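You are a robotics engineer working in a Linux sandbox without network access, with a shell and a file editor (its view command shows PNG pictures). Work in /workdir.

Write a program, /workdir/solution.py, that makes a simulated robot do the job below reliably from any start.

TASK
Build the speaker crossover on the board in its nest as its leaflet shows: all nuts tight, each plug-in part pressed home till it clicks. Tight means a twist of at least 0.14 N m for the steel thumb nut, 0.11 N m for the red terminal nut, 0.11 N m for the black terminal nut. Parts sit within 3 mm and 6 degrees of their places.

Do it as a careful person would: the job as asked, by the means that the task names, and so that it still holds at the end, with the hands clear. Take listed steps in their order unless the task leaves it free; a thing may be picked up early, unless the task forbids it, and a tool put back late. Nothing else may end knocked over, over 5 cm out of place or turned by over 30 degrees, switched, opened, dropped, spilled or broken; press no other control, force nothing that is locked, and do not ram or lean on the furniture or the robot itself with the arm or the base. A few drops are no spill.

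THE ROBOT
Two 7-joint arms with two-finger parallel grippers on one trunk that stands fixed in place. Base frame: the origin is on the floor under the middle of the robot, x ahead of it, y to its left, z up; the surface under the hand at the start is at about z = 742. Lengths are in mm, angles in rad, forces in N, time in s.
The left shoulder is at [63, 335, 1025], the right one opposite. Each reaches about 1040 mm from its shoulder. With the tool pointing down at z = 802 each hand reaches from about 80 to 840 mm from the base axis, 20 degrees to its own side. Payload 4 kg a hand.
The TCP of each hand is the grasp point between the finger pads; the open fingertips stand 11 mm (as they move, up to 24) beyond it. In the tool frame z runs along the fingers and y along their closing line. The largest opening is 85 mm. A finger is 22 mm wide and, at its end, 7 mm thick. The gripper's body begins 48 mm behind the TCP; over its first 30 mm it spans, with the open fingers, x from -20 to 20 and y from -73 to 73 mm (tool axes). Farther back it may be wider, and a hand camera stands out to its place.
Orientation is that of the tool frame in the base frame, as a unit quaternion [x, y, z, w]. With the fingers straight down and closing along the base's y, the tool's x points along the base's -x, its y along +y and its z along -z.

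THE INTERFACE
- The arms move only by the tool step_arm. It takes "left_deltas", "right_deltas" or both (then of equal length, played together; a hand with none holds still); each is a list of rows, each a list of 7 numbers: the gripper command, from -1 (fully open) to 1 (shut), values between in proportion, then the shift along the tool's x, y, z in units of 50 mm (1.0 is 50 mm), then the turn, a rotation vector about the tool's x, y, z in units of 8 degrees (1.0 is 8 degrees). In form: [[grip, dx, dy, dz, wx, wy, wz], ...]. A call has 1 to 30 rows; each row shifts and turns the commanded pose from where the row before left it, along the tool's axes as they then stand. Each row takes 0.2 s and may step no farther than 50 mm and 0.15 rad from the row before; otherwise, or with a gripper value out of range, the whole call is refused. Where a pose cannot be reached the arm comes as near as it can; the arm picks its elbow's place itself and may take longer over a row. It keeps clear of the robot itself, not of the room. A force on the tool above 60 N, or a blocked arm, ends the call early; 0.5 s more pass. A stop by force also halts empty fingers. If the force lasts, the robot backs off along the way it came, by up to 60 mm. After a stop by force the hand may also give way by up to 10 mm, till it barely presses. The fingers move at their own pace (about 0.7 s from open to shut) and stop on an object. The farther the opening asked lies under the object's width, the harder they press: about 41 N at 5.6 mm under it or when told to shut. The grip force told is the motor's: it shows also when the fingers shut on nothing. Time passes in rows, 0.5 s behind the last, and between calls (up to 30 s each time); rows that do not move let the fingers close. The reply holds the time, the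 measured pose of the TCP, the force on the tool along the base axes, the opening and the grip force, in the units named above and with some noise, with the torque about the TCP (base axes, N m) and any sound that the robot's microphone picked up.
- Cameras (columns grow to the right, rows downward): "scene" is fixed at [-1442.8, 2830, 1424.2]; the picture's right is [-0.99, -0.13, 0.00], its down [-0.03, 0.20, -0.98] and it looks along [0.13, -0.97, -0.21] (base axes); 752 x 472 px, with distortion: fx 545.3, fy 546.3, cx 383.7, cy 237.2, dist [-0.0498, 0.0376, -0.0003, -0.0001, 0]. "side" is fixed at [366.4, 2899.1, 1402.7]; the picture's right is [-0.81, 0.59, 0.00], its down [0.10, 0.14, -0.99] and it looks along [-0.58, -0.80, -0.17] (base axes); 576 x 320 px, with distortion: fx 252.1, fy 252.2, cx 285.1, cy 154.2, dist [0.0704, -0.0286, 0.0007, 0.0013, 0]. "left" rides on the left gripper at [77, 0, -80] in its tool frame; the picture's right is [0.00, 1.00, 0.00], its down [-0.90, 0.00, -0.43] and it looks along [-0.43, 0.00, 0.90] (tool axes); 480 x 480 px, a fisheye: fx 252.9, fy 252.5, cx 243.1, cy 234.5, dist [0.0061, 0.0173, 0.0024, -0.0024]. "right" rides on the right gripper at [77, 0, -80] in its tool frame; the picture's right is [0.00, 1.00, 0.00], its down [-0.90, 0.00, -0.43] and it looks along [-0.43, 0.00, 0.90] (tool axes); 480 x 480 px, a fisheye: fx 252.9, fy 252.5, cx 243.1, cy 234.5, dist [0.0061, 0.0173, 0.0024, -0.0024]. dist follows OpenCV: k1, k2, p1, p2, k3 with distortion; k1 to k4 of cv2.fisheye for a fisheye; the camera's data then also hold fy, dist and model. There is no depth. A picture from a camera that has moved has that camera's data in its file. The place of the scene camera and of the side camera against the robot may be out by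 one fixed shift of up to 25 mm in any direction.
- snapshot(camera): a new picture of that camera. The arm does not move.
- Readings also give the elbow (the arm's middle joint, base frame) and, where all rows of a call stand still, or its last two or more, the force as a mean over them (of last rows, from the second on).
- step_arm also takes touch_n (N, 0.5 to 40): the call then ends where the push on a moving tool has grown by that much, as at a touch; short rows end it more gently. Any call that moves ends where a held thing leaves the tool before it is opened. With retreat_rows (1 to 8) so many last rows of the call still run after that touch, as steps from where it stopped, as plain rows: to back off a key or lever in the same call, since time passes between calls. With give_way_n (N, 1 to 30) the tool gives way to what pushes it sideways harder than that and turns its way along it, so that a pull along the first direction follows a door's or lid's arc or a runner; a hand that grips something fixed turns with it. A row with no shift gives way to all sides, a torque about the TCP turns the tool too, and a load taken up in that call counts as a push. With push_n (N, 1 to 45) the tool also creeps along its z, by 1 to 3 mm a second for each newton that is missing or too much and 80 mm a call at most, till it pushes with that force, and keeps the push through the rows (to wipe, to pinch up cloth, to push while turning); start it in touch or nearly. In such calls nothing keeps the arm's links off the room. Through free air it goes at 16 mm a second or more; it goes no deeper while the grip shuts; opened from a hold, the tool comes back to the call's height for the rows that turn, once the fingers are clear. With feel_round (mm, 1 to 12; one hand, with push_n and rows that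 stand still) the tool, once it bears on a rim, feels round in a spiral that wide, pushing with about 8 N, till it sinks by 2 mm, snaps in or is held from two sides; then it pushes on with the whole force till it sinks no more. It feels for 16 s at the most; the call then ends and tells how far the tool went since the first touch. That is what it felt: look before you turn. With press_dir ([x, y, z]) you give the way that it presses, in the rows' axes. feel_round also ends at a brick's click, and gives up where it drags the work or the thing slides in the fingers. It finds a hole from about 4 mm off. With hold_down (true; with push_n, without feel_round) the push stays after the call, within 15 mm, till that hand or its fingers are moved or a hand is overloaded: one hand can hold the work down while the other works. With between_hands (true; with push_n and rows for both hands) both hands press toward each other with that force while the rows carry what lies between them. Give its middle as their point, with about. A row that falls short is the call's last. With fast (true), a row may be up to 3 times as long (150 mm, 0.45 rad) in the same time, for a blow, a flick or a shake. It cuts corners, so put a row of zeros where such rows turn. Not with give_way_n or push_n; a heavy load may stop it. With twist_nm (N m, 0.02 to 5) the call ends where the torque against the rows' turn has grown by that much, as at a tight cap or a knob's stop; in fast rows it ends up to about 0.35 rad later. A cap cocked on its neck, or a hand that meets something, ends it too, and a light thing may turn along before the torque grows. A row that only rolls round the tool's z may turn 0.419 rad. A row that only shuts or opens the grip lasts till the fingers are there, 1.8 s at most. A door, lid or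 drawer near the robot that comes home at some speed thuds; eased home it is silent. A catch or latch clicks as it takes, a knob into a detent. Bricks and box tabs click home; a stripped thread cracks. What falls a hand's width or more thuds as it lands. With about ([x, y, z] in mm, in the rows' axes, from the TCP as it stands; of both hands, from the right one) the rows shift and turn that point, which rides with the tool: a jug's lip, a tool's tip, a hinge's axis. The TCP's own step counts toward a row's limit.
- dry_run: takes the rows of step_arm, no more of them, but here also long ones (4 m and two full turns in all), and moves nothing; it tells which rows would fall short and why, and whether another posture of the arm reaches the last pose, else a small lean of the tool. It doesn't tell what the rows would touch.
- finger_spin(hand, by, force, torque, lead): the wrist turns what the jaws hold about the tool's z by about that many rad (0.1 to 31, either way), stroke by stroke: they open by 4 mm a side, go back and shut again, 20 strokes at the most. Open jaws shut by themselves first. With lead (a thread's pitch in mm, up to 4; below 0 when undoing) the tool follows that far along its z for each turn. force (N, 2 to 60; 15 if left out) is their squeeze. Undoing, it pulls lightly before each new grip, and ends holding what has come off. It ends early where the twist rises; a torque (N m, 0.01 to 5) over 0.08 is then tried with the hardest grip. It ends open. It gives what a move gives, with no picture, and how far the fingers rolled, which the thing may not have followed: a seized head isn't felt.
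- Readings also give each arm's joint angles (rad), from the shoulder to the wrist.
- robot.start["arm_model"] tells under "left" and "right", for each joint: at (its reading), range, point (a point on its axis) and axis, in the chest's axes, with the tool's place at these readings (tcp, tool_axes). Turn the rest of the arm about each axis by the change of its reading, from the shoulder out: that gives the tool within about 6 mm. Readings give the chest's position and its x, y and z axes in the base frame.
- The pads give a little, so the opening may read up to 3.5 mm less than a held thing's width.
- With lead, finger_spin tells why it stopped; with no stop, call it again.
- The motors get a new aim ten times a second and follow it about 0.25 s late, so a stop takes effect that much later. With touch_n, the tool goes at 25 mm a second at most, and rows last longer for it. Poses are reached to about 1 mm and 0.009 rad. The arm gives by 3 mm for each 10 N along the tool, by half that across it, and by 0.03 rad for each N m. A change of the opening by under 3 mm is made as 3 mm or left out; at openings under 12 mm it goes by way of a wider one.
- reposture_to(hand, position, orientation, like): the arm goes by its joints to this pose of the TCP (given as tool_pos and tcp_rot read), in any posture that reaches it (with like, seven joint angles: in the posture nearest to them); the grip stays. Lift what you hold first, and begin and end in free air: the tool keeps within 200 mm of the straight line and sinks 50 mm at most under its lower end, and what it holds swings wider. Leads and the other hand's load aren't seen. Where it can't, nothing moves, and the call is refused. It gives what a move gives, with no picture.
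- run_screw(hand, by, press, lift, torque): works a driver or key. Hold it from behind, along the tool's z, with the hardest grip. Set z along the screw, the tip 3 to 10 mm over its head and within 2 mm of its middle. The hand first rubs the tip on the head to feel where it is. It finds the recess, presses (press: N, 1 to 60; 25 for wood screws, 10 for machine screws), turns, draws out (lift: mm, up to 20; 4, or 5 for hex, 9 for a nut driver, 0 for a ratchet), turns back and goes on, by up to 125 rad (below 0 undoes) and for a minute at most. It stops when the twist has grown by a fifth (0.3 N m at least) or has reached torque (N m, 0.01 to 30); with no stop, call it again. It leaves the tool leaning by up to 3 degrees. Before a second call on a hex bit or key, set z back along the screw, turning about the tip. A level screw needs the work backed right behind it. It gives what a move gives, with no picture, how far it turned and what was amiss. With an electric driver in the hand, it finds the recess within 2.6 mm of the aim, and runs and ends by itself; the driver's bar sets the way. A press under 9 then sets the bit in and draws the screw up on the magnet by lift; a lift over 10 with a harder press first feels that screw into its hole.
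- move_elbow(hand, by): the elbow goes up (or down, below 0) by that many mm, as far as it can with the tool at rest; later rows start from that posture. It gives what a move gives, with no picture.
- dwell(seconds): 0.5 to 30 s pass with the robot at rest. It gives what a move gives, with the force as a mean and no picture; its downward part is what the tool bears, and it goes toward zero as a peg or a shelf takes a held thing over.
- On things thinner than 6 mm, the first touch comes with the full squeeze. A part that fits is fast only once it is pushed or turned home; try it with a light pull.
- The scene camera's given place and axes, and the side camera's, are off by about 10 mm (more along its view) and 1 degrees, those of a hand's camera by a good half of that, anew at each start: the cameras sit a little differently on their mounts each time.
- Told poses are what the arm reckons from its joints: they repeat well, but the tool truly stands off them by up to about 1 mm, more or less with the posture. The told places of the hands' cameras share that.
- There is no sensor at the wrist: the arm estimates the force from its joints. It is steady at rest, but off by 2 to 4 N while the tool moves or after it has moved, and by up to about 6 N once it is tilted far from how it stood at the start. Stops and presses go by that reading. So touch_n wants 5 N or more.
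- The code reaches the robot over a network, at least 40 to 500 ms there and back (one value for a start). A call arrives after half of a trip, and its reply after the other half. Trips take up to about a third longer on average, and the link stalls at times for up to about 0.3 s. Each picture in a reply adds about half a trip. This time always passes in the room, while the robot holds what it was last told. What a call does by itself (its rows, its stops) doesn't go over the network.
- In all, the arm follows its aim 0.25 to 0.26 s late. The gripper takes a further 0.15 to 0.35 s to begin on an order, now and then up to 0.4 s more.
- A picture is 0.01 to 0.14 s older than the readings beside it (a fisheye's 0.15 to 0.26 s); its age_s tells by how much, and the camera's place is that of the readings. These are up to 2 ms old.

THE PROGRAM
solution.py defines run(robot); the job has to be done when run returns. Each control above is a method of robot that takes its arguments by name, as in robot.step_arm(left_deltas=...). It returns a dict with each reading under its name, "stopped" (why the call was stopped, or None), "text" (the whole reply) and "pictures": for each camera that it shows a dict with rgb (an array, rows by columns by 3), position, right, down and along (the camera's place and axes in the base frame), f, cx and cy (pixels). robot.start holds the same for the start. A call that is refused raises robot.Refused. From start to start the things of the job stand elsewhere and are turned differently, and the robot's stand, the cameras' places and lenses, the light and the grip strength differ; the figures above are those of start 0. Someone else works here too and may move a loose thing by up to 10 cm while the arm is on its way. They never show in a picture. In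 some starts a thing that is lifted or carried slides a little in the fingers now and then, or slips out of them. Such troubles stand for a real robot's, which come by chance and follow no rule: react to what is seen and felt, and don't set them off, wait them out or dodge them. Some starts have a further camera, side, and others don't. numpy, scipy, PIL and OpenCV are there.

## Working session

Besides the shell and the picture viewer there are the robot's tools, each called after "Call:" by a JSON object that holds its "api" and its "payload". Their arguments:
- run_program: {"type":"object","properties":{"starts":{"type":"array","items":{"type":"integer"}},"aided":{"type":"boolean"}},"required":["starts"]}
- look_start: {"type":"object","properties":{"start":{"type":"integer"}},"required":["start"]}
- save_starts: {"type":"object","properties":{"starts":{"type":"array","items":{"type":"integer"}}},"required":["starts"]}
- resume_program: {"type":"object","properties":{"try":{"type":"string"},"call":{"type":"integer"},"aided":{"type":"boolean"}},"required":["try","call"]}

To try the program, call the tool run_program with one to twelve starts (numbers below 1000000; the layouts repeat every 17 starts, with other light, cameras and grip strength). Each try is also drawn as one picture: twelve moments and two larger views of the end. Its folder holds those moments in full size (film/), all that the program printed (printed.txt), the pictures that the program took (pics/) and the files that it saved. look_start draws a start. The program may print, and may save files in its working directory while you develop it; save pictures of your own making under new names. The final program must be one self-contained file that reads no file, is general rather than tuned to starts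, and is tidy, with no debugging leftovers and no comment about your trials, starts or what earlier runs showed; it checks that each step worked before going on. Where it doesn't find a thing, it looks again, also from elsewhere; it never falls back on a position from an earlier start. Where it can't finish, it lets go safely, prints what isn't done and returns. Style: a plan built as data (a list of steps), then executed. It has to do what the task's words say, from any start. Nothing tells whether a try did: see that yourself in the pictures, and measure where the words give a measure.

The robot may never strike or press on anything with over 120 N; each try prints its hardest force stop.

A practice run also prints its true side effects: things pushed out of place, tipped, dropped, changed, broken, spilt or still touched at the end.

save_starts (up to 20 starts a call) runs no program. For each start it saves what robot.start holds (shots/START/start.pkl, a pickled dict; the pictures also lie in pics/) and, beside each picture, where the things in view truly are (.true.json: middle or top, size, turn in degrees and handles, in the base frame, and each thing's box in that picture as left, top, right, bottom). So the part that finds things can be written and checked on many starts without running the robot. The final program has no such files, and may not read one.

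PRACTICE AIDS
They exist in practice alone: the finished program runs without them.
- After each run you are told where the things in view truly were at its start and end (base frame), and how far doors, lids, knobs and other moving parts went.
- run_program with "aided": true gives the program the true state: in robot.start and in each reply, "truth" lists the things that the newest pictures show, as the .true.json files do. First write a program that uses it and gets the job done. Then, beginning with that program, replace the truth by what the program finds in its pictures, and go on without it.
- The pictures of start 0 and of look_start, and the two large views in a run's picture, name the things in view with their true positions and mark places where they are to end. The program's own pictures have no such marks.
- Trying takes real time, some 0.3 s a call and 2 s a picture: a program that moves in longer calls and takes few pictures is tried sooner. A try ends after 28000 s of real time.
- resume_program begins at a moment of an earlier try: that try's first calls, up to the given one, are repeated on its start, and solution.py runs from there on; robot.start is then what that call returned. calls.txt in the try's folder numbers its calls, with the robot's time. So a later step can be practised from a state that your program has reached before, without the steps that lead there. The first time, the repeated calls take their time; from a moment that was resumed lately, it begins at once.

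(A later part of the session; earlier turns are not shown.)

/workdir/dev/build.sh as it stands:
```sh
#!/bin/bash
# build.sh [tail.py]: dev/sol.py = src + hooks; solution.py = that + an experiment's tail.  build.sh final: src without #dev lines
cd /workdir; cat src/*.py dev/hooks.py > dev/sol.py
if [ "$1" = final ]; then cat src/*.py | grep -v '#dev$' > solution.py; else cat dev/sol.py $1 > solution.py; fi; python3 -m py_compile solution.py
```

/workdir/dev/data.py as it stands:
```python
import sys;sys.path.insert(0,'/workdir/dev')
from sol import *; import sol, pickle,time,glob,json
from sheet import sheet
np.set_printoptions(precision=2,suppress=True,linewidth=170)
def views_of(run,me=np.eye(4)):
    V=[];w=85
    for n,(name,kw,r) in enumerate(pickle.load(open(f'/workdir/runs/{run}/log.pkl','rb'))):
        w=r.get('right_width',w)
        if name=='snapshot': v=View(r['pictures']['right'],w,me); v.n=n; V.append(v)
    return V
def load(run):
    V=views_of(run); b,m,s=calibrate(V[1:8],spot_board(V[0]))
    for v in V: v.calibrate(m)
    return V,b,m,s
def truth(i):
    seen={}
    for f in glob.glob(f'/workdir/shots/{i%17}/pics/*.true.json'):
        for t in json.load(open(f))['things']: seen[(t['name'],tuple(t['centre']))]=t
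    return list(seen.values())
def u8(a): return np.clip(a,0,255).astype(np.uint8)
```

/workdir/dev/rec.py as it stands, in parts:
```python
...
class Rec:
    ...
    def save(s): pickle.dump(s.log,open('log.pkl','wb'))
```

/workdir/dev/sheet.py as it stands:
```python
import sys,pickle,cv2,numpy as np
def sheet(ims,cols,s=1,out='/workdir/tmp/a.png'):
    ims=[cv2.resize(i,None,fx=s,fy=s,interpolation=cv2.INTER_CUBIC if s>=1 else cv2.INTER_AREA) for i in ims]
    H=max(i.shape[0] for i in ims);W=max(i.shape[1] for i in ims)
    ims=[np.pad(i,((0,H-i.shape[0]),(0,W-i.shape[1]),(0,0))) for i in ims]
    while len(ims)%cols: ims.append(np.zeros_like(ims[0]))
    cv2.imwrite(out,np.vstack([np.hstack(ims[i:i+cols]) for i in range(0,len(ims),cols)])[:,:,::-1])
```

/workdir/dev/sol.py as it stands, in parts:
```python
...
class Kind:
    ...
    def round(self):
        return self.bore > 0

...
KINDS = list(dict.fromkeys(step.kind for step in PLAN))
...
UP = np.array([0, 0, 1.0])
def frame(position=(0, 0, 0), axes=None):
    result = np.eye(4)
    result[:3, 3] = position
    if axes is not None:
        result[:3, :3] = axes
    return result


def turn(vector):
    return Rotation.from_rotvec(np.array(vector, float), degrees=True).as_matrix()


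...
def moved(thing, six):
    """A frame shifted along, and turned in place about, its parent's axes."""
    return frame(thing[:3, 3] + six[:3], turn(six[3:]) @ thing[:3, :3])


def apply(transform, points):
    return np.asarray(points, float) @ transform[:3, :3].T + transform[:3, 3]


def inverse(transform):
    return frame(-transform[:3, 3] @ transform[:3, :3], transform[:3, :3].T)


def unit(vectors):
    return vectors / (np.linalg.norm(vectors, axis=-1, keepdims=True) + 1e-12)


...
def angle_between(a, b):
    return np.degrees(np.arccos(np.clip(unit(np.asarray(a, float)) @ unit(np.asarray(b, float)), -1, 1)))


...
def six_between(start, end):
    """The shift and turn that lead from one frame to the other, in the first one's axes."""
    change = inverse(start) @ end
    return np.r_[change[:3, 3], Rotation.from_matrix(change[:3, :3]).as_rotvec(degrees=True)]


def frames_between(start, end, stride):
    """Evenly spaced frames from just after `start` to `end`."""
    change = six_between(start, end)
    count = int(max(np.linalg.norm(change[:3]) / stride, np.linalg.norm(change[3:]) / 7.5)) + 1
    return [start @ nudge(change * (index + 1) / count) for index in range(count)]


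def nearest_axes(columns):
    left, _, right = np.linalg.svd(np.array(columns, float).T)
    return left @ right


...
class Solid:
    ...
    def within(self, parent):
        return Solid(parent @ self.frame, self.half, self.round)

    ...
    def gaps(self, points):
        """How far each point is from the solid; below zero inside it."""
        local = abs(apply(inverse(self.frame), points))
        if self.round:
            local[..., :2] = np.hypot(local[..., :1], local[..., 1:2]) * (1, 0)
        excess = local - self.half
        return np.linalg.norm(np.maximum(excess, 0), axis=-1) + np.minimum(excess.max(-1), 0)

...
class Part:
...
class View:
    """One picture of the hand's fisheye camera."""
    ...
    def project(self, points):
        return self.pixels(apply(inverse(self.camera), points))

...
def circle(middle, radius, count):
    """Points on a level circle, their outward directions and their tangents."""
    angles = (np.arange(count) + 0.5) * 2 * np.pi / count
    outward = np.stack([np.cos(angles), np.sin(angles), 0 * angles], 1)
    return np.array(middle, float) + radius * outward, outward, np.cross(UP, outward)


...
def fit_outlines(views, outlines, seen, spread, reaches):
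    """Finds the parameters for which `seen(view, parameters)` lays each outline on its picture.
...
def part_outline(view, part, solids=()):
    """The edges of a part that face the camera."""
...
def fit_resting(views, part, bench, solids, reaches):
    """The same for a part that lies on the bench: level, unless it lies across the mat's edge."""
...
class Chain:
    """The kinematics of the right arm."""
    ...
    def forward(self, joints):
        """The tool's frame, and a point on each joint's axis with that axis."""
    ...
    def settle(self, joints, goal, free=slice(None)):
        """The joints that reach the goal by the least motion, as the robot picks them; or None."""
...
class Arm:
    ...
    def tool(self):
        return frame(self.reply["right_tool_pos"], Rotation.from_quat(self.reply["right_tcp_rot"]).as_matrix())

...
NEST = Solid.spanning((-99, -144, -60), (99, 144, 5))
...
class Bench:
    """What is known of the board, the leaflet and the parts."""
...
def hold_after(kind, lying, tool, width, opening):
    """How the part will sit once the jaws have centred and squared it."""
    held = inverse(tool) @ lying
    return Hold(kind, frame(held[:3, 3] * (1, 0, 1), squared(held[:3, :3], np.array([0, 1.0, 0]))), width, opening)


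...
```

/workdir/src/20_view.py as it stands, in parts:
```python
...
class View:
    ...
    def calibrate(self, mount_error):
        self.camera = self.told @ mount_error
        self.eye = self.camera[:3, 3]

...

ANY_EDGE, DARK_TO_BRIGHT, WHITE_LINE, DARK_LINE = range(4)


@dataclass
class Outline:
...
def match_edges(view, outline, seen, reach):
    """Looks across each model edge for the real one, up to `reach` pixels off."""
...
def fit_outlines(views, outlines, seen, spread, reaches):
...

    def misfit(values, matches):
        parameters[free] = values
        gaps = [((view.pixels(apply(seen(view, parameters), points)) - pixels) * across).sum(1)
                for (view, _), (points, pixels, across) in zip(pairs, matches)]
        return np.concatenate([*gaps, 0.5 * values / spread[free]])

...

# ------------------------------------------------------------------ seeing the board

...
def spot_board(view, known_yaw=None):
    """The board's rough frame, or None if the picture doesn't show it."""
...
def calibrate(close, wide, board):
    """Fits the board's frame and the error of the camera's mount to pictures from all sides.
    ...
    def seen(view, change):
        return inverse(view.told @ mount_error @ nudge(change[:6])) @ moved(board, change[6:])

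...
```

View /workdir/start0/pics/000_right.png

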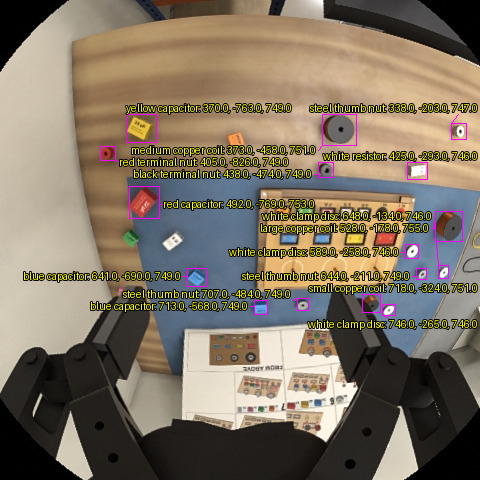

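```bash
cd /workdir && for r in 519 521; do echo == $r; grep -n -B6 -A2 "blocked" runs/011_start$r/trace.txt | cut -c1-260; cat runs/011_start$r/printed.txt | tail -5 | cut -c1-400; done
cat > tmp/blk.py <<'E'
import sys;sys.path.insert(0,'/workdir/dev')
from data import *
for r in (519,521):
    L=pickle.load(open(f'/workdir/runs/011_start{r}/log.pkl','rb'))
    st=L[0][2]; ch=Chain(st)
    for n,(name,kw,rep) in enumerate(L):
        if 'block' in (rep.get('stopped') or ''):
            for m in (n-2,n-1,n):
                if 'right_joint angles' in L[m][2]:
                    q=np.array(L[m][2]['right_joint angles']); t,p,a=ch.forward(q); print(r,m,q,L[m][2]['right_elbow'],'pts',p[[1,3,5]].round(0).tolist(),L[m][2]['right_contact_force'])
            print(rep['text'])
E
python3 tmp/blk.py
```

```text
== 519
161-#117 t192.3 step_arm {'n': 7} too=[724.9, -635.8, 863.1] con=[0.9, 0.3, -0.6] wid=17.8 gri=42.0  
162-#118 t196.8 reposture_to {} too=[327.7, -733.1, 863.4] con=[2.1, -1.1, 1.5] wid=17.8 gri=41.6  
163-#119 t198.2 step_arm {'n': 4} too=[327.5, -733.6, 790.7] con=[0.3, -0.7, 1.2] wid=17.8 gri=41.3  
164-#120 t199.2 step_arm {'n': 2} too=[327.4, -733.6, 790.6] con=[0.2, -0.7, 1.4] wid=17.8 gri=41.8  
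165-#121 snapshot
166-   hold [ -2.01   4.05  -0.53   0.   -15.32   0.  ] 0.58 ERR [-2.6 -3.7  0.1]
167:#122 t200.7 step_arm {'n': 4} too=[330.8, -727.1, 777.2] con=[3.3, 1.8, 1.4] wid=17.8 gri=41.6 stopped in row 4 (right hand): the arm was blocked; the commanded pose is now the measured one {'the right upper arm leant on something, up to 57 N': '', 'hardes
168-   Traceback (most recent call last):
169-  File "solution.py", line 1468, in run
--
177-                 ~~~~~~~~^^^^^^^^^^^^^^^^^^^^^^^^^^^^^^^^^^^^^^^^^^^
178-  File "solution.py", line 1339, in put
179-    self.must(arm.slide(lifted(tool, 5), 6))
180-    ~~~~~~~~~^^^^^^^^^^^^^^^^^^^^^^^^^^^^^^^
181-  File "solution.py", line 1205, in must
182-    raise Trouble(f"the arm did not get there ({self.arm.stopped})")
183:<run_path>.Trouble: the arm did not get there (stopped in row 4 (right hand): the arm was blocked; the commanded pose is now the measured one)
184-
trouble Trouble('the arm did not get there (stopped in row 4 (right hand): the arm was blocked; the commanded pose is now the measured one)')
== 521
301-#222 t477.5 step_arm {'n': 3} too=[362.4, -714.7, 773.3] con=[2.5, 2.5, -1.2] wid=20.0 gri=48.8  {'the right upper arm leant on something, up to 10 N': ''}
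302-#223 t479.9 step_arm {'n': 7, 'touch_n': 6} too=[361.8, -715.1, 768.8] con=[2.3, 2.0, 2.5] wid=20.0 gri=49.0  {'the right upper arm leant on something, up to 25 N': ''}
303-#224 t482.0 step_arm {'n': 1} too=[362.1, -714.8, 768.8] con=[2.1, 1.4, -1.9] wid=35.6 gri=0.0  {'the right upper arm leant on something, up to 21 N': ''}
304-#225 t483.4 step_arm {'n': 2} too=[362.1, -714.8, 768.8] con=[2.2, 1.4, -1.9] wid=35.6 gri=0.0  {'the right upper arm leant on something, up to 7 N': ''}
305-#226 snapshot
306-   see <orange HIGH plug [ 370.5 -715.1  746.4] top=[1.   0.03 0.  ] x=92 []> 1.0 [-0.21 -0.39  0.63  0.1   0.14  0.01]
307:#227 t486.6 step_arm {'n': 7} too=[374.8, -715.1, 788.3] con=[2.1, 1.1, -0.9] wid=35.6 gri=0.0 stopped in row 4 (right hand): the arm was blocked; the commanded pose is now the measured one {'the right upper arm leant on something, up to 42 N': ''}
308-   Traceback (most recent call last):
309-  File "solution.py", line 1470, in run
--
320-    ~~~~~~~~~^^
321-  File "solution.py", line 1211, in rise
322-    self.must(self.arm.slide(hover, 15))
323-    ~~~~~~~~~^^^^^^^^^^^^^^^^^^^^^^^^^^^
324-  File "solution.py", line 1205, in must
325-    raise Trouble(f"the arm did not get there ({self.arm.stopped})")
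326:<run_path>.Trouble: the arm did not get there (stopped in row 4 (right hand): the arm was blocked; the commanded pose is now the measured one)
327-
trouble Trouble('the arm did not get there (stopped in row 4 (right hand): the arm was blocked; the commanded pose is now the measured one)')
519 120 [-1.14  0.65 -0.08  1.96 -0.3   0.33  0.86] [163.0, -563.9, 1359.0] pts [[55.0, -332.0, 1025.0], [162.0, -564.0, 1359.0], [256.0, -695.0, 1090.0]] [0.2, -0.7, 1.4]
519 122 [-1.44  0.73 -0.41  2.11 -0.34  0.01  1.03] [90.0, -605.9, 1341.0] pts [[54.0, -331.0, 1025.0], [90.0, -606.0, 1341.0], [213.0, -667.0, 1059.0]] [3.3, 1.8, 1.4]
time: 200.7
left_tool_pos: [301.9, 500.2, 1099.0]
left_tcp_rot: [-0.001, 1.0, 0.0, -0.001]
left_contact_force: [2.5, 0.3, -1.5]
left_ft_torque: [-0.18, 0.33, -0.04]
left_width: 85.0
left_grip_force: 0.0
left_joint angles: [1.185, -0.546, 1.134, 1.754, 0.492, 1.63, 3.06]
left_elbow: [-12.1, 531.0, 1386.9]
right_tool_pos: [330.8, -727.1, 777.2]
right_tcp_rot: [0.948, -0.233, 0.209, 0.051]
right_contact_force: [3.3, 1.8, 1.4]
right_ft_torque: [-0.23, 0.58, -0.3]
right_width: 17.8
right_grip_force: 41.6
right_joint angles: [-1.442, 0.726, -0.414, 2.108, -0.339, 0.007, 1.028]
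right_elbow: [90.0, -605.9, 1341.0]
right joints allow a turn about the tool's z of: [6.283, -5.411]
the right upper arm leant on something, up to 57 N
chest position: [2.0, -0.1, 1024.9]
chest axes: [[1.0, 0.0001, -0.002], [-0.0001, 1.0, 0.0001], [0.002, -0.0001, 1.0]]
head pan, tilt: [-0.798, 0.888]
hardest press of base, trunk or arm so far: 50 N
stops so far: 1
stopped in row 4 (right hand): the arm was blocked; the commanded pose is now the measured one
521 225 [-1.48  0.83 -0.3   1.99 -1.14  0.4   2.39] [84.1, -639.0, 1309.0] pts [[55.0, -331.0, 1025.0], [84.0, -639.0, 1309.0], [184.0, -720.0, 1022.0]] [2.2, 1.4, -1.9]
521 227 [-1.42  0.79 -0.26  1.96 -1.07  0.46  2.27] [100.0, -624.0, 1324.0] pts [[55.0, -331.0, 1025.0], [101.0, -624.0, 1324.0], [198.0, -723.0, 1042.0]] [2.1, 1.1, -0.9]
time: 486.6
left_tool_pos: [300.2, 499.7, 1100.9]
left_tcp_rot: [-0.001, 1.0, -0.001, 0.0]
left_contact_force: [-0.8, -1.6, -0.9]
left_ft_torque: [0.31, -0.09, 0.0]
left_width: 85.2
left_grip_force: 0.0
left_joint angles: [1.187, -0.548, 1.133, 1.751, 0.492, 1.635, 3.056]
left_elbow: [-12.1, 531.9, 1386.8]
right_tool_pos: [374.8, -715.1, 788.3]
right_tcp_rot: [0.954, 0.014, 0.301, -0.01]
right_contact_force: [2.1, 1.1, -0.9]
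right_ft_torque: [-0.11, 0.21, 0.08]
right_width: 35.6
right_grip_force: 0.0
right_joint angles: [-1.415, 0.785, -0.258, 1.96, -1.075, 0.463, 2.265]
right_elbow: [100.0, -624.0, 1324.0]
right joints allow a turn about the tool's z of: [5.411, -2.967]
the right upper arm leant on something, up to 42 N
chest position: [-0.0, -0.2, 1024.8]
chest axes: [[1.0, 0.0, 0.0], [0.0, 1.0, 0.0], [0.0, 0.0, 1.0]]
stops so far: 1
stopped in row 4 (right hand): the arm was blocked; the commanded pose is now the measured one
```

```bash
cd /workdir && cat > tmp/ikchk.py <<'E'
import sys;sys.path.insert(0,'/workdir/dev')
from data import *
R=[]
for r in range(510,522):
    L=pickle.load(open(f'/workdir/runs/011_start{r}/log.pkl','rb'))
    st=L[0][2]; ch=Chain(st); prev=None
    if r==510: print(ch.limits)
    for n,(name,kw,rep) in enumerate(L):
        if 'right_joint angles' not in rep or name=='snapshot': continue
        q=np.array(rep['right_joint angles'])
        if prev is not None and name=='step_arm' and 'right_deltas' in kw:
            a,b=ch.forward(prev)[0],ch.forward(q)[0]
            j=prev
            for g in frames_between(a,b,12):
                j=ch.settle(j,g) if j is not None else None
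            if j is not None: R.append((r,n,abs(j-q).max(),np.linalg.norm(b[:3,3]-a[:3,3]),*prev,*(q-j)))
        if name=='reposture_to':
            d=abs(np.array(kw['like'])-q).max()
            if d>0.05: print('repost',r,n,np.array(kw['like']),q-kw['like'])
        prev=q
R=np.array(R); R=R[np.argsort(-R[:,2])]
print(len(R)); print(R[:40])
E
python3 tmp/ikchk.py
```

```text
[[-3.05  3.05]
 [-2.2   2.2 ]
 [-3.05  3.05]
 [ 0.03  2.53]
 [-3.05  3.05]
 [-2.04  2.04]
 [-3.05  3.05]]
repost 510 46 [ 0.69  0.04  0.    2.23  0.13  0.77 -0.77] [-0.1   0.   -0.11 -0.    0.01 -0.   -0.01]
repost 510 49 [-0.57 -0.02  0.    2.28 -0.11  0.76  0.65] [ 0.06 -0.01  0.07  0.    0.   -0.   -0.  ]
repost 511 46 [ 0.68  0.04  0.    2.22  0.13  0.77 -0.76] [-0.08 -0.   -0.09  0.    0.01 -0.   -0.01]
repost 511 49 [-0.57 -0.01  0.    2.28 -0.11  0.76  0.64] [ 0.5  -0.02  0.49  0.01  0.02 -0.   -0.02]
repost 512 46 [ 0.71  0.04  0.    2.22  0.13  0.78 -0.79] [-0.08  0.   -0.08 -0.    0.01 -0.   -0.02]
repost 513 46 [ 0.66  0.04  0.    2.22  0.12  0.77 -0.75] [-0.08  0.   -0.08 -0.    0.01  0.   -0.01]
repost 513 49 [-0.58 -0.    0.    2.27 -0.11  0.76  0.65] [ 0.49 -0.02  0.49  0.01  0.01 -0.   -0.01]
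repost 514 46 [ 0.65  0.05  0.    2.22  0.12  0.77 -0.73] [-0.07 -0.   -0.08  0.    0.01 -0.   -0.02]
repost 514 49 [-0.57  0.01  0.    2.26 -0.11  0.76  0.65] [ 0.47 -0.01  0.48  0.01  0.    0.    0.  ]
repost 514 119 [-0.45  1.2   0.    0.82  0.53  1.88 -2.53] [ 0.02  0.    0.07 -0.   -0.05 -0.01  0.03]
repost 515 46 [ 0.53 -0.02  0.    2.29  0.1   0.76 -0.6 ] [-0.07 -0.   -0.08  0.    0.   -0.   -0.01]
repost 515 49 [-0.71  0.05  0.    2.21 -0.13  0.77  0.8 ] [ 0.16 -0.01  0.17  0.01 -0.01  0.    0.01]
repost 516 46 [ 0.67  0.04  0.    2.22  0.13  0.77 -0.76] [-0.08 -0.   -0.08 -0.    0.01 -0.   -0.01]
repost 516 49 [-0.57 -0.01  0.    2.27 -0.11  0.76  0.65] [ 0.5  -0.02  0.5   0.02  0.02 -0.01 -0.02]
repost 516 66 [-0.57  1.17  0.    0.98  0.65  1.8  -2.51] [ 0.03 -0.01  0.08  0.01 -0.06 -0.03  0.03]
repost 517 6 [-0.36  0.56  0.    1.78 -0.38  0.41 -2.47] [ 0.03 -0.    0.04 -0.   -0.06  0.02  0.06]
repost 517 46 [ 0.41  0.09  0.    2.17  0.08  0.76 -0.47] [-0.05 -0.   -0.06  0.    0.01 -0.   -0.02]
repost 517 192 [-0.87  0.9   0.45  1.85 -1.17  1.5   2.85] [-0.04 -0.01 -0.06 -0.    0.02 -0.03 -0.01]
repost 518 46 [ 0.67  0.05  0.    2.22  0.12  0.77 -0.75] [-0.08  0.   -0.09 -0.    0.01 -0.   -0.02]
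repost 518 49 [-0.56 -0.    0.    2.27 -0.11  0.76  0.64] [ 0.47 -0.01  0.47  0.01  0.01  0.01 -0.  ]
repost 519 46 [ 0.69  0.05  0.    2.21  0.13  0.77 -0.78] [-0.09 -0.   -0.1  -0.    0.01 -0.   -0.01]
repost 519 66 [-0.62  1.16  0.    0.92  0.56  1.82 -2.52] [ 0.03 -0.    0.09  0.   -0.06 -0.02  0.04]
repost 520 46 [ 0.68  0.04  0.    2.23  0.13  0.77 -0.77] [-0.09  0.   -0.1  -0.    0.01  0.   -0.01]
repost 520 49 [-0.57 -0.01  0.    2.28 -0.11  0.76  0.65] [ 0.1  -0.    0.09 -0.    0.01  0.   -0.01]
repost 521 9 [ 0.14  0.71  0.    1.55  0.42  0.98 -1.96] [ 0.03  0.    0.05 -0.   -0.04 -0.01  0.04]
repost 521 46 [ 0.66  0.04  0.    2.22  0.12  0.77 -0.74] [-0.08  0.   -0.09 -0.    0.01 -0.   -0.01]
repost 521 49 [-0.58  0.    0.    2.27 -0.11  0.76  0.65] [ 0.48 -0.01  0.48  0.01  0.01 -0.   -0.01]
repost 521 66 [-0.9   0.62  0.    1.61  0.    0.91 -2.93] [ 0.04 -0.    0.07 -0.   -0.05  0.    0.04]
repost 521 87 [-0.46  1.3   0.45  0.73  0.23  1.94 -2.37] [ 0.02  0.    0.05  0.01 -0.04 -0.01  0.02]
861
[[521.    67.     0.12  76.97  -0.85   0.62   0.07   1.61  -0.05   0.91  -2.89   0.07   0.     0.11   0.    -0.12   0.01   0.1 ]
 [517.   171.     0.1   75.27  -0.2    0.54   0.46   1.83  -0.31   0.84  -2.96   0.07   0.02   0.1    0.    -0.1    0.03   0.09]
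 [521.    91.     0.03  18.21  -0.46   1.42   0.5    0.68   0.15   1.89  -2.4   -0.01  -0.    -0.03  -0.     0.02   0.    -0.01]
 [518.    70.     0.03  13.86  -0.25   0.67   0.68   2.12  -1.22   0.49   1.35   0.02   0.01   0.03   0.    -0.01   0.02   0.01]
 [515.   104.     0.03  37.42   0.2    0.66   0.04   1.72  -0.03   0.76  -0.96  -0.02   0.    -0.02  -0.     0.03  -0.    -0.02]
 [519.    76.     0.03  90.68  -0.6    1.28   0.06   0.93   0.49   1.66  -2.56   0.01   0.     0.03   0.    -0.02  -0.01   0.01]
 [519.    67.     0.02  66.3   -0.59   1.16   0.09   0.92   0.5    1.79  -2.48  -0.01   0.    -0.02  -0.     0.02   0.01  -0.01]
 [517.    88.     0.02  51.55  -0.38   0.69  -0.04   1.47   0.03   0.98   1.91   0.01  -0.     0.02   0.    -0.02  -0.     0.02]
 [517.   135.     0.02  37.76  -0.48   0.6    0.05   1.86  -0.04   0.69  -0.37  -0.01   0.    -0.02  -0.     0.02  -0.    -0.02]
 [519.   122.     0.02  14.32  -1.14   0.65  -0.08   1.96  -0.3    0.33   0.86  -0.     0.    -0.    -0.     0.02   0.    -0.02]
 [514.    76.     0.02  90.6   -0.27   1.43   0.48   0.72   0.14   1.83  -2.42  -0.01  -0.    -0.02  -0.     0.02   0.    -0.01]
 [515.    77.     0.02  94.49   0.23   0.79   0.06   1.67  -0.01   0.75  -2.59   0.01   0.     0.02  -0.    -0.01   0.     0.01]
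 [518.   103.     0.02  35.49  -0.66   0.63   0.04   1.8   -0.04   0.72  -0.52  -0.01   0.    -0.02  -0.     0.02  -0.    -0.02]
 [518.    67.     0.02  73.98  -0.07   0.55   0.92   2.07  -0.92   0.66   1.07  -0.01  -0.01  -0.02  -0.     0.01  -0.01  -0.01]
 [518.    86.     0.02  91.48  -1.07   0.95   0.01   1.58  -0.65   1.1   -0.57  -0.01   0.    -0.02  -0.     0.01  -0.01  -0.01]
 [521.   172.     0.02  92.63  -1.25   1.06   0.36   1.69  -1.23   1.34   2.81  -0.01  -0.    -0.02  -0.     0.01  -0.01  -0.  ]
 [518.    75.     0.02  90.52  -0.24   0.73   0.68   2.1   -1.25   0.5    1.36  -0.01  -0.01  -0.02  -0.     0.01  -0.01  -0.01]
 [516.     2.     0.02 217.37  -0.36   0.39   0.45   1.37  -0.17   1.43  -2.34   0.01   0.     0.02   0.    -0.01   0.     0.01]
 [515.     2.     0.02 486.13  -0.8    0.46   0.73   1.36  -0.3    1.44  -1.62   0.01   0.     0.02  -0.    -0.01   0.     0.01]
 [521.   167.     0.01  18.16  -1.25   1.01   0.36   1.7   -1.19   1.35   2.77   0.01   0.     0.01   0.    -0.01   0.01   0.  ]
 [517.   222.     0.01   8.35  -0.53   0.86  -0.06   1.36   0.02   0.93   2.04  -0.01   0.    -0.01  -0.     0.01   0.    -0.01]
 [517.   179.     0.01  94.34  -0.21   0.77   0.48   1.84  -0.51   0.72  -2.79   0.01   0.     0.01  -0.    -0.01   0.     0.01]
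 [521.   178.     0.01  37.89  -0.9    0.67   0.04   1.7   -0.03   0.77  -0.2   -0.01   0.    -0.01  -0.     0.01  -0.    -0.01]
 [515.    68.     0.01  74.92   0.18   0.59   0.     1.67  -0.01   0.88  -2.56   0.01  -0.     0.01  -0.    -0.01   0.     0.01]
 [517.    70.     0.01  16.62  -0.95   1.03   0.36   1.84  -1.34   1.38   2.9    0.01   0.     0.01   0.    -0.01   0.01   0.  ]
 [521.   219.     0.01  70.65  -1.22   0.56  -0.03   1.92  -0.83   0.64   1.89   0.01  -0.     0.01   0.    -0.01   0.01   0.01]
 [516.    75.     0.01  89.2   -0.54   1.32   0.07   0.94   0.57   1.69  -2.54  -0.     0.    -0.01  -0.     0.01   0.    -0.  ]
 [521.    96.     0.01  91.92  -0.47   1.45   0.46   0.67   0.15   1.86  -2.42   0.     0.     0.01  -0.    -0.01  -0.     0.01]
 [517.   129.     0.01  89.42  -1.19   0.97  -0.06   1.94  -1.12   0.94   2.85   0.01  -0.     0.01  -0.    -0.01   0.01   0.  ]
 [521.   164.     0.01  66.25  -1.23   0.87   0.41   1.72  -1.14   1.41   2.67  -0.01  -0.    -0.01  -0.     0.01  -0.01  -0.  ]
 [517.    67.     0.01  65.63  -0.92   0.89   0.41   1.85  -1.27   1.43   2.78  -0.01  -0.    -0.01  -0.     0.    -0.01  -0.  ]
 [517.     2.     0.01 181.49  -0.25   0.46   0.55   1.38  -0.24   1.37  -2.35   0.01   0.     0.01  -0.    -0.01   0.     0.01]
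 [521.   107.     0.01  90.54  -0.95   0.76  -0.04   1.73   0.04   0.65   2.46   0.01  -0.     0.01  -0.    -0.01   0.     0.01]
 [521.   202.     0.01  71.45  -0.27   0.78   0.     1.61   0.02   0.74   1.83  -0.01   0.    -0.01  -0.     0.01   0.    -0.01]
 [514.   128.     0.01  88.59  -0.42   1.34   0.07   0.79   0.46   1.77  -2.57  -0.     0.    -0.01  -0.     0.01   0.    -0.  ]
 [518.   127.     0.01  71.54  -0.07   0.76  -0.05   1.67   0.04   0.71   1.57  -0.01   0.    -0.01  -0.     0.01   0.    -0.01]
 [510.     2.     0.01 154.42  -0.22   0.49   0.5    1.43  -0.24   1.29  -2.4    0.01   0.     0.01  -0.    -0.01   0.     0.  ]
 [517.   105.     0.01  62.14  -0.34   0.81   0.     1.53   0.05   0.79   1.87  -0.01   0.    -0.01  -0.     0.01   0.    -0.01]
 [515.    98.     0.01  88.54   0.19   1.11   0.73   2.37  -2.06   1.56   2.96   0.01   0.     0.01   0.     0.     0.01  -0.  ]
 [521.   126.     0.01  68.78  -0.41   0.82  -0.04   1.53   0.06   0.79   1.92  -0.01   0.    -0.01  -0.     0.01   0.    -0.01]]
```

```bash
cd /workdir && for r in 510 511 512 513 514 515 516 517 519 520 521; do echo == $r; grep -E "touch at|felt|pressed|heard|result|Trouble:" runs/011_start$r/trace.txt | sed "s/.*'heard'/heard/" | cut -c1-110 | tr '\n' ';' | tr -s ' '; echo; done
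```

```text
== 510
 touch at 4.9 (0, 0, 0, 0, 0, 0); result ERR [-42.6 -12.1 9.3]; result ERR [-42.6 -12.1 9.3]; touch at 10.9 (0, 0, 0, 0, 0, 0); felt 5.5 [-1.05 -0.03 -5.69 -0.68 0.16 -0.15]; touch at 5.6; result ERR [-1.6 -1.1 -2.7]; result ERR [-1.6 -1.1 -2.7];
== 511
<run_path>.Trouble: there is no room for the hand at the large coil's place;
== 512
<run_path>.Trouble: there is no room for the hand at the medium coil's place;
== 513
<run_path>.Trouble: there is no room for the hand at the small coil's place;
== 514
 touch at 1.6 (0, 0, 0, 0, 0, 0) 0; pressed 15 1.2;heard: 'snap'}; pressed 25 0.4; result; result;heard: 'snap'};<run_path>.Trouble: the arm did not get there (stopped in row 10 (right hand): the force on the tool passed it;
== 515
<run_path>.Trouble: the arm did not get there ();
== 516
<run_path>.Trouble: the arm did not get there ();
== 517
 touch at 5.2 (1.2, 1.2, 0, 0, 0, 0) 0; pressed 15 5.1; pressed 25 5.1; pressed 35 4.7; pressed 45 4.6; result; result; touch at 2.4 (0, 2.2, 0, 0, 0, 0) 0;heard: 'snap'}; pressed 15 0.7; result ERR [-0.2 0.2 0.3]; result ERR [-0.2 0.2 0.3]; touch at 5.8 (3, 3, 0, 0, 0, 0) 0; felt 5.4 [ 8.46 -2.55 -5.12 0.04 0.1 2.46]; pressed 15 5.4; pressed 25 5.4; pressed 35 5.4; pressed 45 5.0; result; result;
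== 519
 touch at 0.7 (0, 0, 0, 0, 0, 0) 0; pressed 15 0.4;heard: 'snap'}; pressed 25 -0.6; result ERR [-220. 204.8 29. ]; result ERR [-220. 204.8 29. ];<run_path>.Trouble: the arm did not get there (stopped in row 4 (right hand): the arm was blocked; the command;
== 520
<run_path>.Trouble: there is no room for the hand at the large coil's place;
== 521
 touch at 7.9 (0, 0, 0, 0, 0, 0) 0; pressed 15 7.6; pressed 25 7.6; pressed 35 6.6; pressed 45 2.8; result ERR [-2.3 1.9 -2.6]; result ERR [ 1.7 -0.1 0.4]; touch at 9.0 (0, 0, 0, 0, 0, 0) 0; pressed 15 8.8; pressed 25 8.7; pressed 35 8.2; pressed 45 4.0; result ERR [-2.3 0.9 -2.6]; result ERR [-30.3 -54.1 0.4];<run_path>.Trouble: the arm did not get there (stopped in row 4 (right hand): the arm was blocked; the command;
```

```bash
cd /workdir && python3 - <<'E'
import re
p='src/20_view.py'; s=open(p).read()
old=s[s.index("    def misfit(values, matches):\n        parameters[free]"):s.index("# ------------------------------------------------------------------ seeing the board")]
new='''    def gaps(values):
        parameters[free] = values
        return np.concatenate([((view.pixels(apply(seen(view, parameters), points)) - pixels) * across).sum(1)
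                               for (view, _), (points, pixels, across) in zip(pairs, matches)])

    def misfit(values, slack):
        """Wide gaps count for little, as they are likely to be other things' edges."""
        scaled = gaps(values) / slack
        return np.r_[slack * np.sign(scaled) * np.sqrt(np.log1p(scaled ** 2)), EDGE_NOISE * values / spread[free]]

    for reach in reaches:
        matches = [match_edges(view, outline, seen(view, parameters), reach) for view, outline in pairs]
        remaining = gaps(least_squares(misfit, parameters[free], args=(0.2 * reach,), max_nfev=12).x)
    return parameters, (abs(remaining) < 0.8).sum() / sum(len(outline.points) for _, outline in pairs)


'''
s=s.replace(old,new).replace("ANY_EDGE, DARK_TO_BRIGHT, WHITE_LINE, DARK_LINE = range(4)\n","ANY_EDGE, DARK_TO_BRIGHT, WHITE_LINE, DARK_LINE = range(4)\nEDGE_NOISE = 0.5\n")
open(p,'w').write(s)
E
dev/build.sh dev/x_mech5.py
cat > tmp/cal11.py <<'E'
import sys;sys.path.insert(0,'/workdir/dev')
from data import *
D={}
for r in range(510,522):
    V=views_of(f'011_start{r}'); t=time.time()
    b,m,s=calibrate(V[1:8],V[8:17],spot_board(V[0]))
    print(r,b[:3,3],six_between(np.eye(4),m),round(s,2),round(time.time()-t,1)); D[r]=(b,m)
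pickle.dump(D,open('tmp/cal11.pkl','wb'))
E
python3 tmp/cal11.py; grep -h "  board" runs/011_*/trace.txt
```

```text
510 [ 569.46 -435.1   760.29] [ 1.17  3.94 10.1   0.71 -0.01  0.29] 0.95 1.5
511 [ 570.99 -434.32  760.12] [ 0.4   0.62  0.09 -0.06  0.31  0.19] 0.94 1.5
512 [ 569.63 -434.07  760.44] [-0.    1.72  8.38 -0.19 -0.13 -0.84] 0.94 1.4
513 [ 570.5  -435.7   760.02] [ 4.36  1.   -1.83 -0.07  0.45 -1.18] 0.94 1.4
514 [ 570.67 -435.02  759.23] [ 4.94 -5.92 -2.94 -0.32  0.03 -0.32] 0.89 1.5
515 [ 569.29 -485.78  760.35] [-2.6  -0.61 -4.18 -0.36 -0.44 -0.41] 0.95 1.4
516 [ 570.27 -433.52  761.06] [ 3.56  1.73 -6.39 -0.32  0.03  0.14] 0.95 1.4
517 [ 619.81 -484.81  760.35] [-0.67 -5.63 -5.53 -0.45  0.02  0.56] 0.96 1.3
518 [ 570.26 -436.28  760.12] [-0.02 -1.74 -4.53 -0.34  0.09 -0.29] 0.94 1.4
519 [ 570.96 -435.11  760.03] [-5.3   0.18 -4.08 -0.58  0.34  0.21] 0.92 1.4
520 [ 570.37 -434.39  760.73] [ 3.17  1.58  6.89  0.2  -0.11  0.17] 0.94 1.4
521 [ 568.62 -435.04  759.37] [ 3.11 -1.44 -5.35 -0.08  0.34  0.2 ] 0.93 1.4
   board [ 569.46 -435.1   760.29] 0.01 0.95
   board [ 570.99 -434.32  760.12] 0.02 0.94
   board [ 569.63 -434.07  760.44] -0.01 0.94
   board [ 570.5  -435.7   760.02] -0.03 0.94
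   board [ 570.67 -435.02  759.23] 0.05 0.89
   board [ 569.29 -485.78  760.35] -0.04 0.95
   board [ 570.27 -433.52  761.06] 0.05 0.95
   board [ 619.81 -484.81  760.35] -0.03 0.96
   board [ 570.26 -436.28  760.12] -0.02 0.94
   board [ 570.96 -435.11  760.03] 0.05 0.92
   board [ 570.37 -434.39  760.73] 0.0 0.94
   board [ 568.62 -435.04  759.37] 0.06 0.93
```

```bash
cd /workdir && cat > tmp/hold11.py <<'E'
import sys;sys.path.insert(0,'/workdir/dev')
from data import *
D=pickle.load(open('tmp/cal11.pkl','rb'))
def tool_of(r): return frame(r['right_tool_pos'],Rotation.from_quat(r['right_tcp_rot']).as_matrix())
def see_hold(view,hold):
    camera=inverse(view.tool)@view.camera
    sight=unit((hold.frame[:3,3]-camera[:3,3])*(1,0,1)); across=np.cross((0,1,0),sight)
    def placed(c): return moved(hold.frame,np.r_[c[0]*across+c[1]*sight+(0,c[2],0),0,c[3],0])
    out=part_outline(view,Part(hold.kind,view.tool@hold.frame))
    c,s=fit_outlines([view],[out],lambda v,c: inverse(camera)@placed(c),(2,0.4,0.5,2),(6,3,2))
    return c,s,len(out.points),placed(c)
CASES=[]
for r in range(510,522):
    L=pickle.load(open(f'/workdir/runs/011_start{r}/log.pkl','rb')); b,m=D[r]; bench=Bench(b); w=85; last=None; hold=None; known={}
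    T=open(f'/workdir/runs/011_start{r}/trace.txt').read().split('\n')
    for n,(name,kw,rep) in enumerate(L):
        w=rep.get('right_width',w) if name!='snapshot' else w
        if name=='snapshot':
            v=View(rep['pictures']['right'],w,m)
            if hold is None: last=(n,v)
            else:
                c,s,k,f=see_hold(v,hold); print(f'    #{n} z{v.tool[2,3]:.0f}',c,round(s,2),k); CASES.append((r,n,v,hold,f))
        elif name=='step_arm' and 'right_deltas' in kw:
            g=kw['right_deltas'][0][0]
            if g==1 and hold is None and w>5:
                # the part as the trace saw it
                line=T[T.index(f'#{last[0]} snapshot')+1]
                import re
                mm=re.match(r'\s+see <(.*?) \[(.*?)\] top=\[(.*?)\] x=(-?\d+)',line)
                kind=[k for k in KINDS if k.name==mm[1]][0]; pos=np.array(mm[2].split(),float); top=unit(np.array(mm[3].split(),float)); x=turn((0,0,float(mm[4])))[:,0]
                part=Part(kind,frame(pos,nearest_axes([x,np.cross(top,x),top])))
                part,s=fit_resting([last[1]],part,bench,[NEST.within(b)],(3,2))
                t=tool_of(rep); hold=hold_after(kind,part.frame,t,w,w+16)
                print(r,kind.name,'w',w,'tilt',round(angle_between(t[:3,2],-UP)*np.sign(t[2,0])),'raw',(inverse(t)@part.frame)[:3,3],round(s,2))
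            elif g<1: hold=None
pickle.dump(CASES,open('tmp/cases.pkl','wb'))
E
python3 tmp/hold11.py
```

```text
510 black terminal nut w 19.5 tilt 0 raw [-0.21 -0.   25.42] 0.61
    #85 z834 [-1.8   0.06  0.01 -7.02] 0.82 28
    #88 z822 [ 0.39  0.01 -0.31  2.09] 0.43 28
    #97 z814 [-0.44  0.01  0.06 -0.12] 0.62 8
    #100 z864 [-3.18  0.01 -0.07 -0.22] 0.38 8
510 red terminal nut w 20.1 tilt 0 raw [ 0.54 -0.03 25.72] 0.65
    #115 z833 [-1.53  0.1   0.04 -6.55] 0.79 29
    #118 z823 [-1.45  0.1   0.08 -5.9 ] 0.76 29
    #129 z818 [ 0.5   0.01 -0.43  0.06] 0.56 9
    #132 z864 [ 1.02 -0.   -0.27  0.02] 0.22 9
511 large coil w 55.2 tilt 0 raw [-0.06  0.35 15.99] 0.76
512 medium coil w 43.7 tilt 0 raw [ 0.17 -0.4  19.17] 0.69
513 small coil w 33.6 tilt 0 raw [-0.14 -0.1  20.59] 0.71
514 orange HIGH plug w 20.0 tilt -32 raw [-0.72 -0.37 25.03] 0.86
    #70 z786 [ 0.22 -0.03 -0.    0.58] 1.0 12
514 orange HIGH plug w 14.0 tilt 0 raw [-0.04 -0.02 22.38] 0.88
    #91 z813 [-0.47 -0.    0.01 -0.41] 0.86 14
    #94 z802 [-0.08  0.01 -0.    1.1 ] 1.0 14
514 green LOW plug w 23.9 tilt -38 raw [-0.59 -0.34 25.55] 0.98
    #122 z787 [-0.14  0.12 -0.    0.13] 1.0 18
514 green LOW plug w 16.1 tilt 0 raw [-0.25  0.01 21.97] 0.88
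    #143 z812 [ 0.17 -0.03 -0.31 -0.13] 0.88 16
    #146 z801 [ 0.56 -0.02  0.04  1.17] 0.88 16
515 blue capacitor w 24.8 tilt 0 raw [-0.23 -0.13 19.87] 0.97
    #70 z790 [-0.64  0.04  0.   -3.48] 1.0 12
515 blue capacitor w 24.8 tilt -38 raw [ 1.22 -0.25 25.59] 0.86
    #92 z790 [ 0.85  0.07  0.11 -0.9 ] 1.0 14
515 blue capacitor w 13.9 tilt 0 raw [ 0.18 -0.35 22.46] 0.72
    #113 z815 [ 0.01 -0.07  0.23  2.41] 0.88 24
516 blue capacitor w 24.8 tilt -32 raw [-1.06 -0.29 25.91] 1.0
    #69 z787 [ 0.13 -0.01 -0.    0.22] 1.0 12
516 blue capacitor w 14.0 tilt 0 raw [-0.36  0.36 22.63] 0.97
    #90 z816 [ 0.54 -0.05  0.4   2.44] 0.88 16
517 pink fuse w 20.0 tilt -32 raw [ 0.25  0.11 26.03] 0.9
    #69 z787 [ 0.08  0.08 -0.    1.05] 0.94 18
517 pink fuse w 10.0 tilt 0 raw [-0.18  0.03 22.06] 0.74
    #90 z814 [ 0.93 -0.05 -0.19  2.55] 0.93 14
    #93 z803 [ 0.85 -0.04 -0.13  2.32] 0.93 14
517 white resistor w 18.0 tilt -38 raw [ 5.41 -0.5  23.14] 1.0
    #123 z790 [ 0.13 -0.12  0.1   0.14] 1.0 30
517 white resistor w 12.0 tilt 0 raw [ 0.53  0.47 18.44] 0.54
    #144 z817 [ 0.63 -0.03 -0.07  0.77] 0.93 14
    #147 z806 [ 0.06 -0.07 -0.16  3.46] 0.79 14
517 orange HIGH plug w 20.0 tilt 0 raw [ 0.12 -0.4  20.05] 0.92
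    #173 z789 [-0.61  0.03  0.   -2.8 ] 1.0 12
517 orange HIGH plug w 20.0 tilt -32 raw [-0.86  0.12 24.34] 1.0
    #195 z787 [ 0.45 -0.   -0.   -0.02] 1.0 12
517 orange HIGH plug w 14.0 tilt 0 raw [-0.08  0.11 22.35] 0.94
    #216 z814 [ 0.61 -0.05  0.17  2.72] 1.0 14
    #219 z804 [ 0.48 -0.05  0.08  2.38] 0.93 14
518 red capacitor w 30.1 tilt 15 raw [-0.17 -0.38 18.47] 0.84
    #69 z790 [-0.72  0.29  0.58  0.61] 0.77 26
518 red capacitor w 40.0 tilt -38 raw [ 2.04  0.59 19.06] 0.86
    #91 z787 [ 0.17 -0.08  0.39  0.58] 0.86 14
518 red capacitor w 22.0 tilt 0 raw [ 0.24  0.02 18.9 ] 0.93
    #112 z816 [-0.51  0.06  0.37 -0.69] 0.77 26
    #115 z806 [-0.25 -0.14  0.27 -0.03] 0.85 26
518 yellow capacitor w 25.9 tilt 15 raw [-1.59 -0.01 20.14] 1.0
    #145 z790 [-0.65  0.23  0.57  0.28] 1.0 24
518 yellow capacitor w 32.0 tilt -38 raw [ 1.29  0.33 22.15] 0.83
    #166 z788 [-0.08  0.03  0.46 -0.44] 1.0 18
518 yellow capacitor w 18.0 tilt -1 raw [-0.09 -0.15 20.29] 0.77
    #187 z814 [-0.1  -0.08  0.2   0.17] 0.92 24
519 white resistor w 17.8 tilt -38 raw [ 4.85 -0.07 23.32] 0.93
    #69 z788 [-0.09 -0.03  0.02 -0.62] 0.63 30
519 white resistor w 11.9 tilt 0 raw [-0.54 -0.63 18.46] 0.81
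    #91 z816 [-0.58  0.    0.   -0.1 ] 0.83 6
    #94 z807 [ 0.61 -0.   -0.    0.11] 0.67 6
519 white resistor w 17.8 tilt 15 raw [-1.8  -0.2  22.75] 0.97
    #121 z791 [-0.41  0.08  0.21 -2.87] 0.67 24
520 large coil w 56.0 tilt 0 raw [ 0.06  0.13 16.48] 0.64
521 blue capacitor w 24.8 tilt 0 raw [-0.05  0.1  19.13] 0.97
    #69 z788 [ 0.33  0.02  0.   -1.95] 1.0 12
521 blue capacitor w 24.8 tilt -32 raw [ 0.32  0.22 25.18] 0.98
    #90 z786 [ 0.42 -0.02  0.34  0.5 ] 1.0 14
521 blue capacitor w 14.0 tilt 0 raw [ 0.45  0.31 22.52] 0.91
    #111 z815 [ 0.15 -0.15  0.07  2.57] 0.79 24
    #114 z801 [ 1.12 -0.1   0.09  1.76] 0.67 24
521 blue capacitor w 24.8 tilt 15 raw [-1.65  0.   21.57] 0.88
    #144 z789 [ 1.44  0.   -0.   -1.72] 0.75 12
521 blue capacitor w 24.8 tilt -38 raw [ 1.71 -0.04 24.62] 0.88
    #166 z788 [ 0.45  0.03 -0.04 -0.6 ] 1.0 16
521 blue capacitor w 14.0 tilt 0 raw [-0.48 -0.2  21.94] 0.91
    #187 z814 [ 0.22 -0.05  0.19  2.39] 0.88 16
    #190 z800 [ 0.22 -0.06 -0.11  2.58] 0.88 16
521 orange HIGH plug w 20.0 tilt 28 raw [-3.   -0.03 23.14] 0.94
    #221 z790 [ 0.21 -0.   -0.06 -1.14] 0.77 13
```

```bash
cd /workdir && cat dev/sheet.py && cat > tmp/holdv.py <<'E'
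import sys;sys.path.insert(0,'/workdir/dev')
from data import *
C=pickle.load(open('tmp/cases.pkl','rb'))
want=[(510,85),(510,115),(515,113),(517,90),(517,216),(521,111),(521,187),(519,91),(518,112),(514,143),(515,70),(517,144)]
ims=[]
for r,n,v,hold,f in C:
    if (r,n) in want:
        c=v.project(apply(v.tool@hold.frame,(0,0,0))).astype(int); S=4; R=45
        im=cv2.resize(u8(v.rgb[c[1]-R:c[1]+R,c[0]-R:c[0]+R]),None,fx=S,fy=S,interpolation=cv2.INTER_CUBIC)
        p=Part(hold.kind,v.tool@hold.frame); o=part_outline(v,p)
        for q in v.project(apply(p.frame,o.points)): cv2.circle(im,tuple(np.rint((q-c+R+.5)*S-.5).astype(int)),1,(0,255,0),-1)
        cv2.putText(im,f'{r} {n}',(3,14),0,.5,(255,255,255)); ims.append(im)
from PIL import Image
Image.fromarray(np.vstack([np.hstack(ims[i:i+4]) for i in range(0,12,4)])).save('tmp/a.png')
E
python3 tmp/holdv.py
```

```text
import sys,pickle,cv2,numpy as np
def sheet(ims,cols,s=1,out='/workdir/tmp/a.png'):
    ims=[cv2.resize(i,None,fx=s,fy=s,interpolation=cv2.INTER_CUBIC if s>=1 else cv2.INTER_AREA) for i in ims]
    H=max(i.shape[0] for i in ims);W=max(i.shape[1] for i in ims)
    ims=[np.pad(i,((0,H-i.shape[0]),(0,W-i.shape[1]),(0,0))) for i in ims]
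    while len(ims)%cols: ims.append(np.zeros_like(ims[0]))
    cv2.imwrite(out,np.vstack([np.hstack(ims[i:i+cols]) for i in range(0,len(ims),cols)])[:,:,::-1])
```

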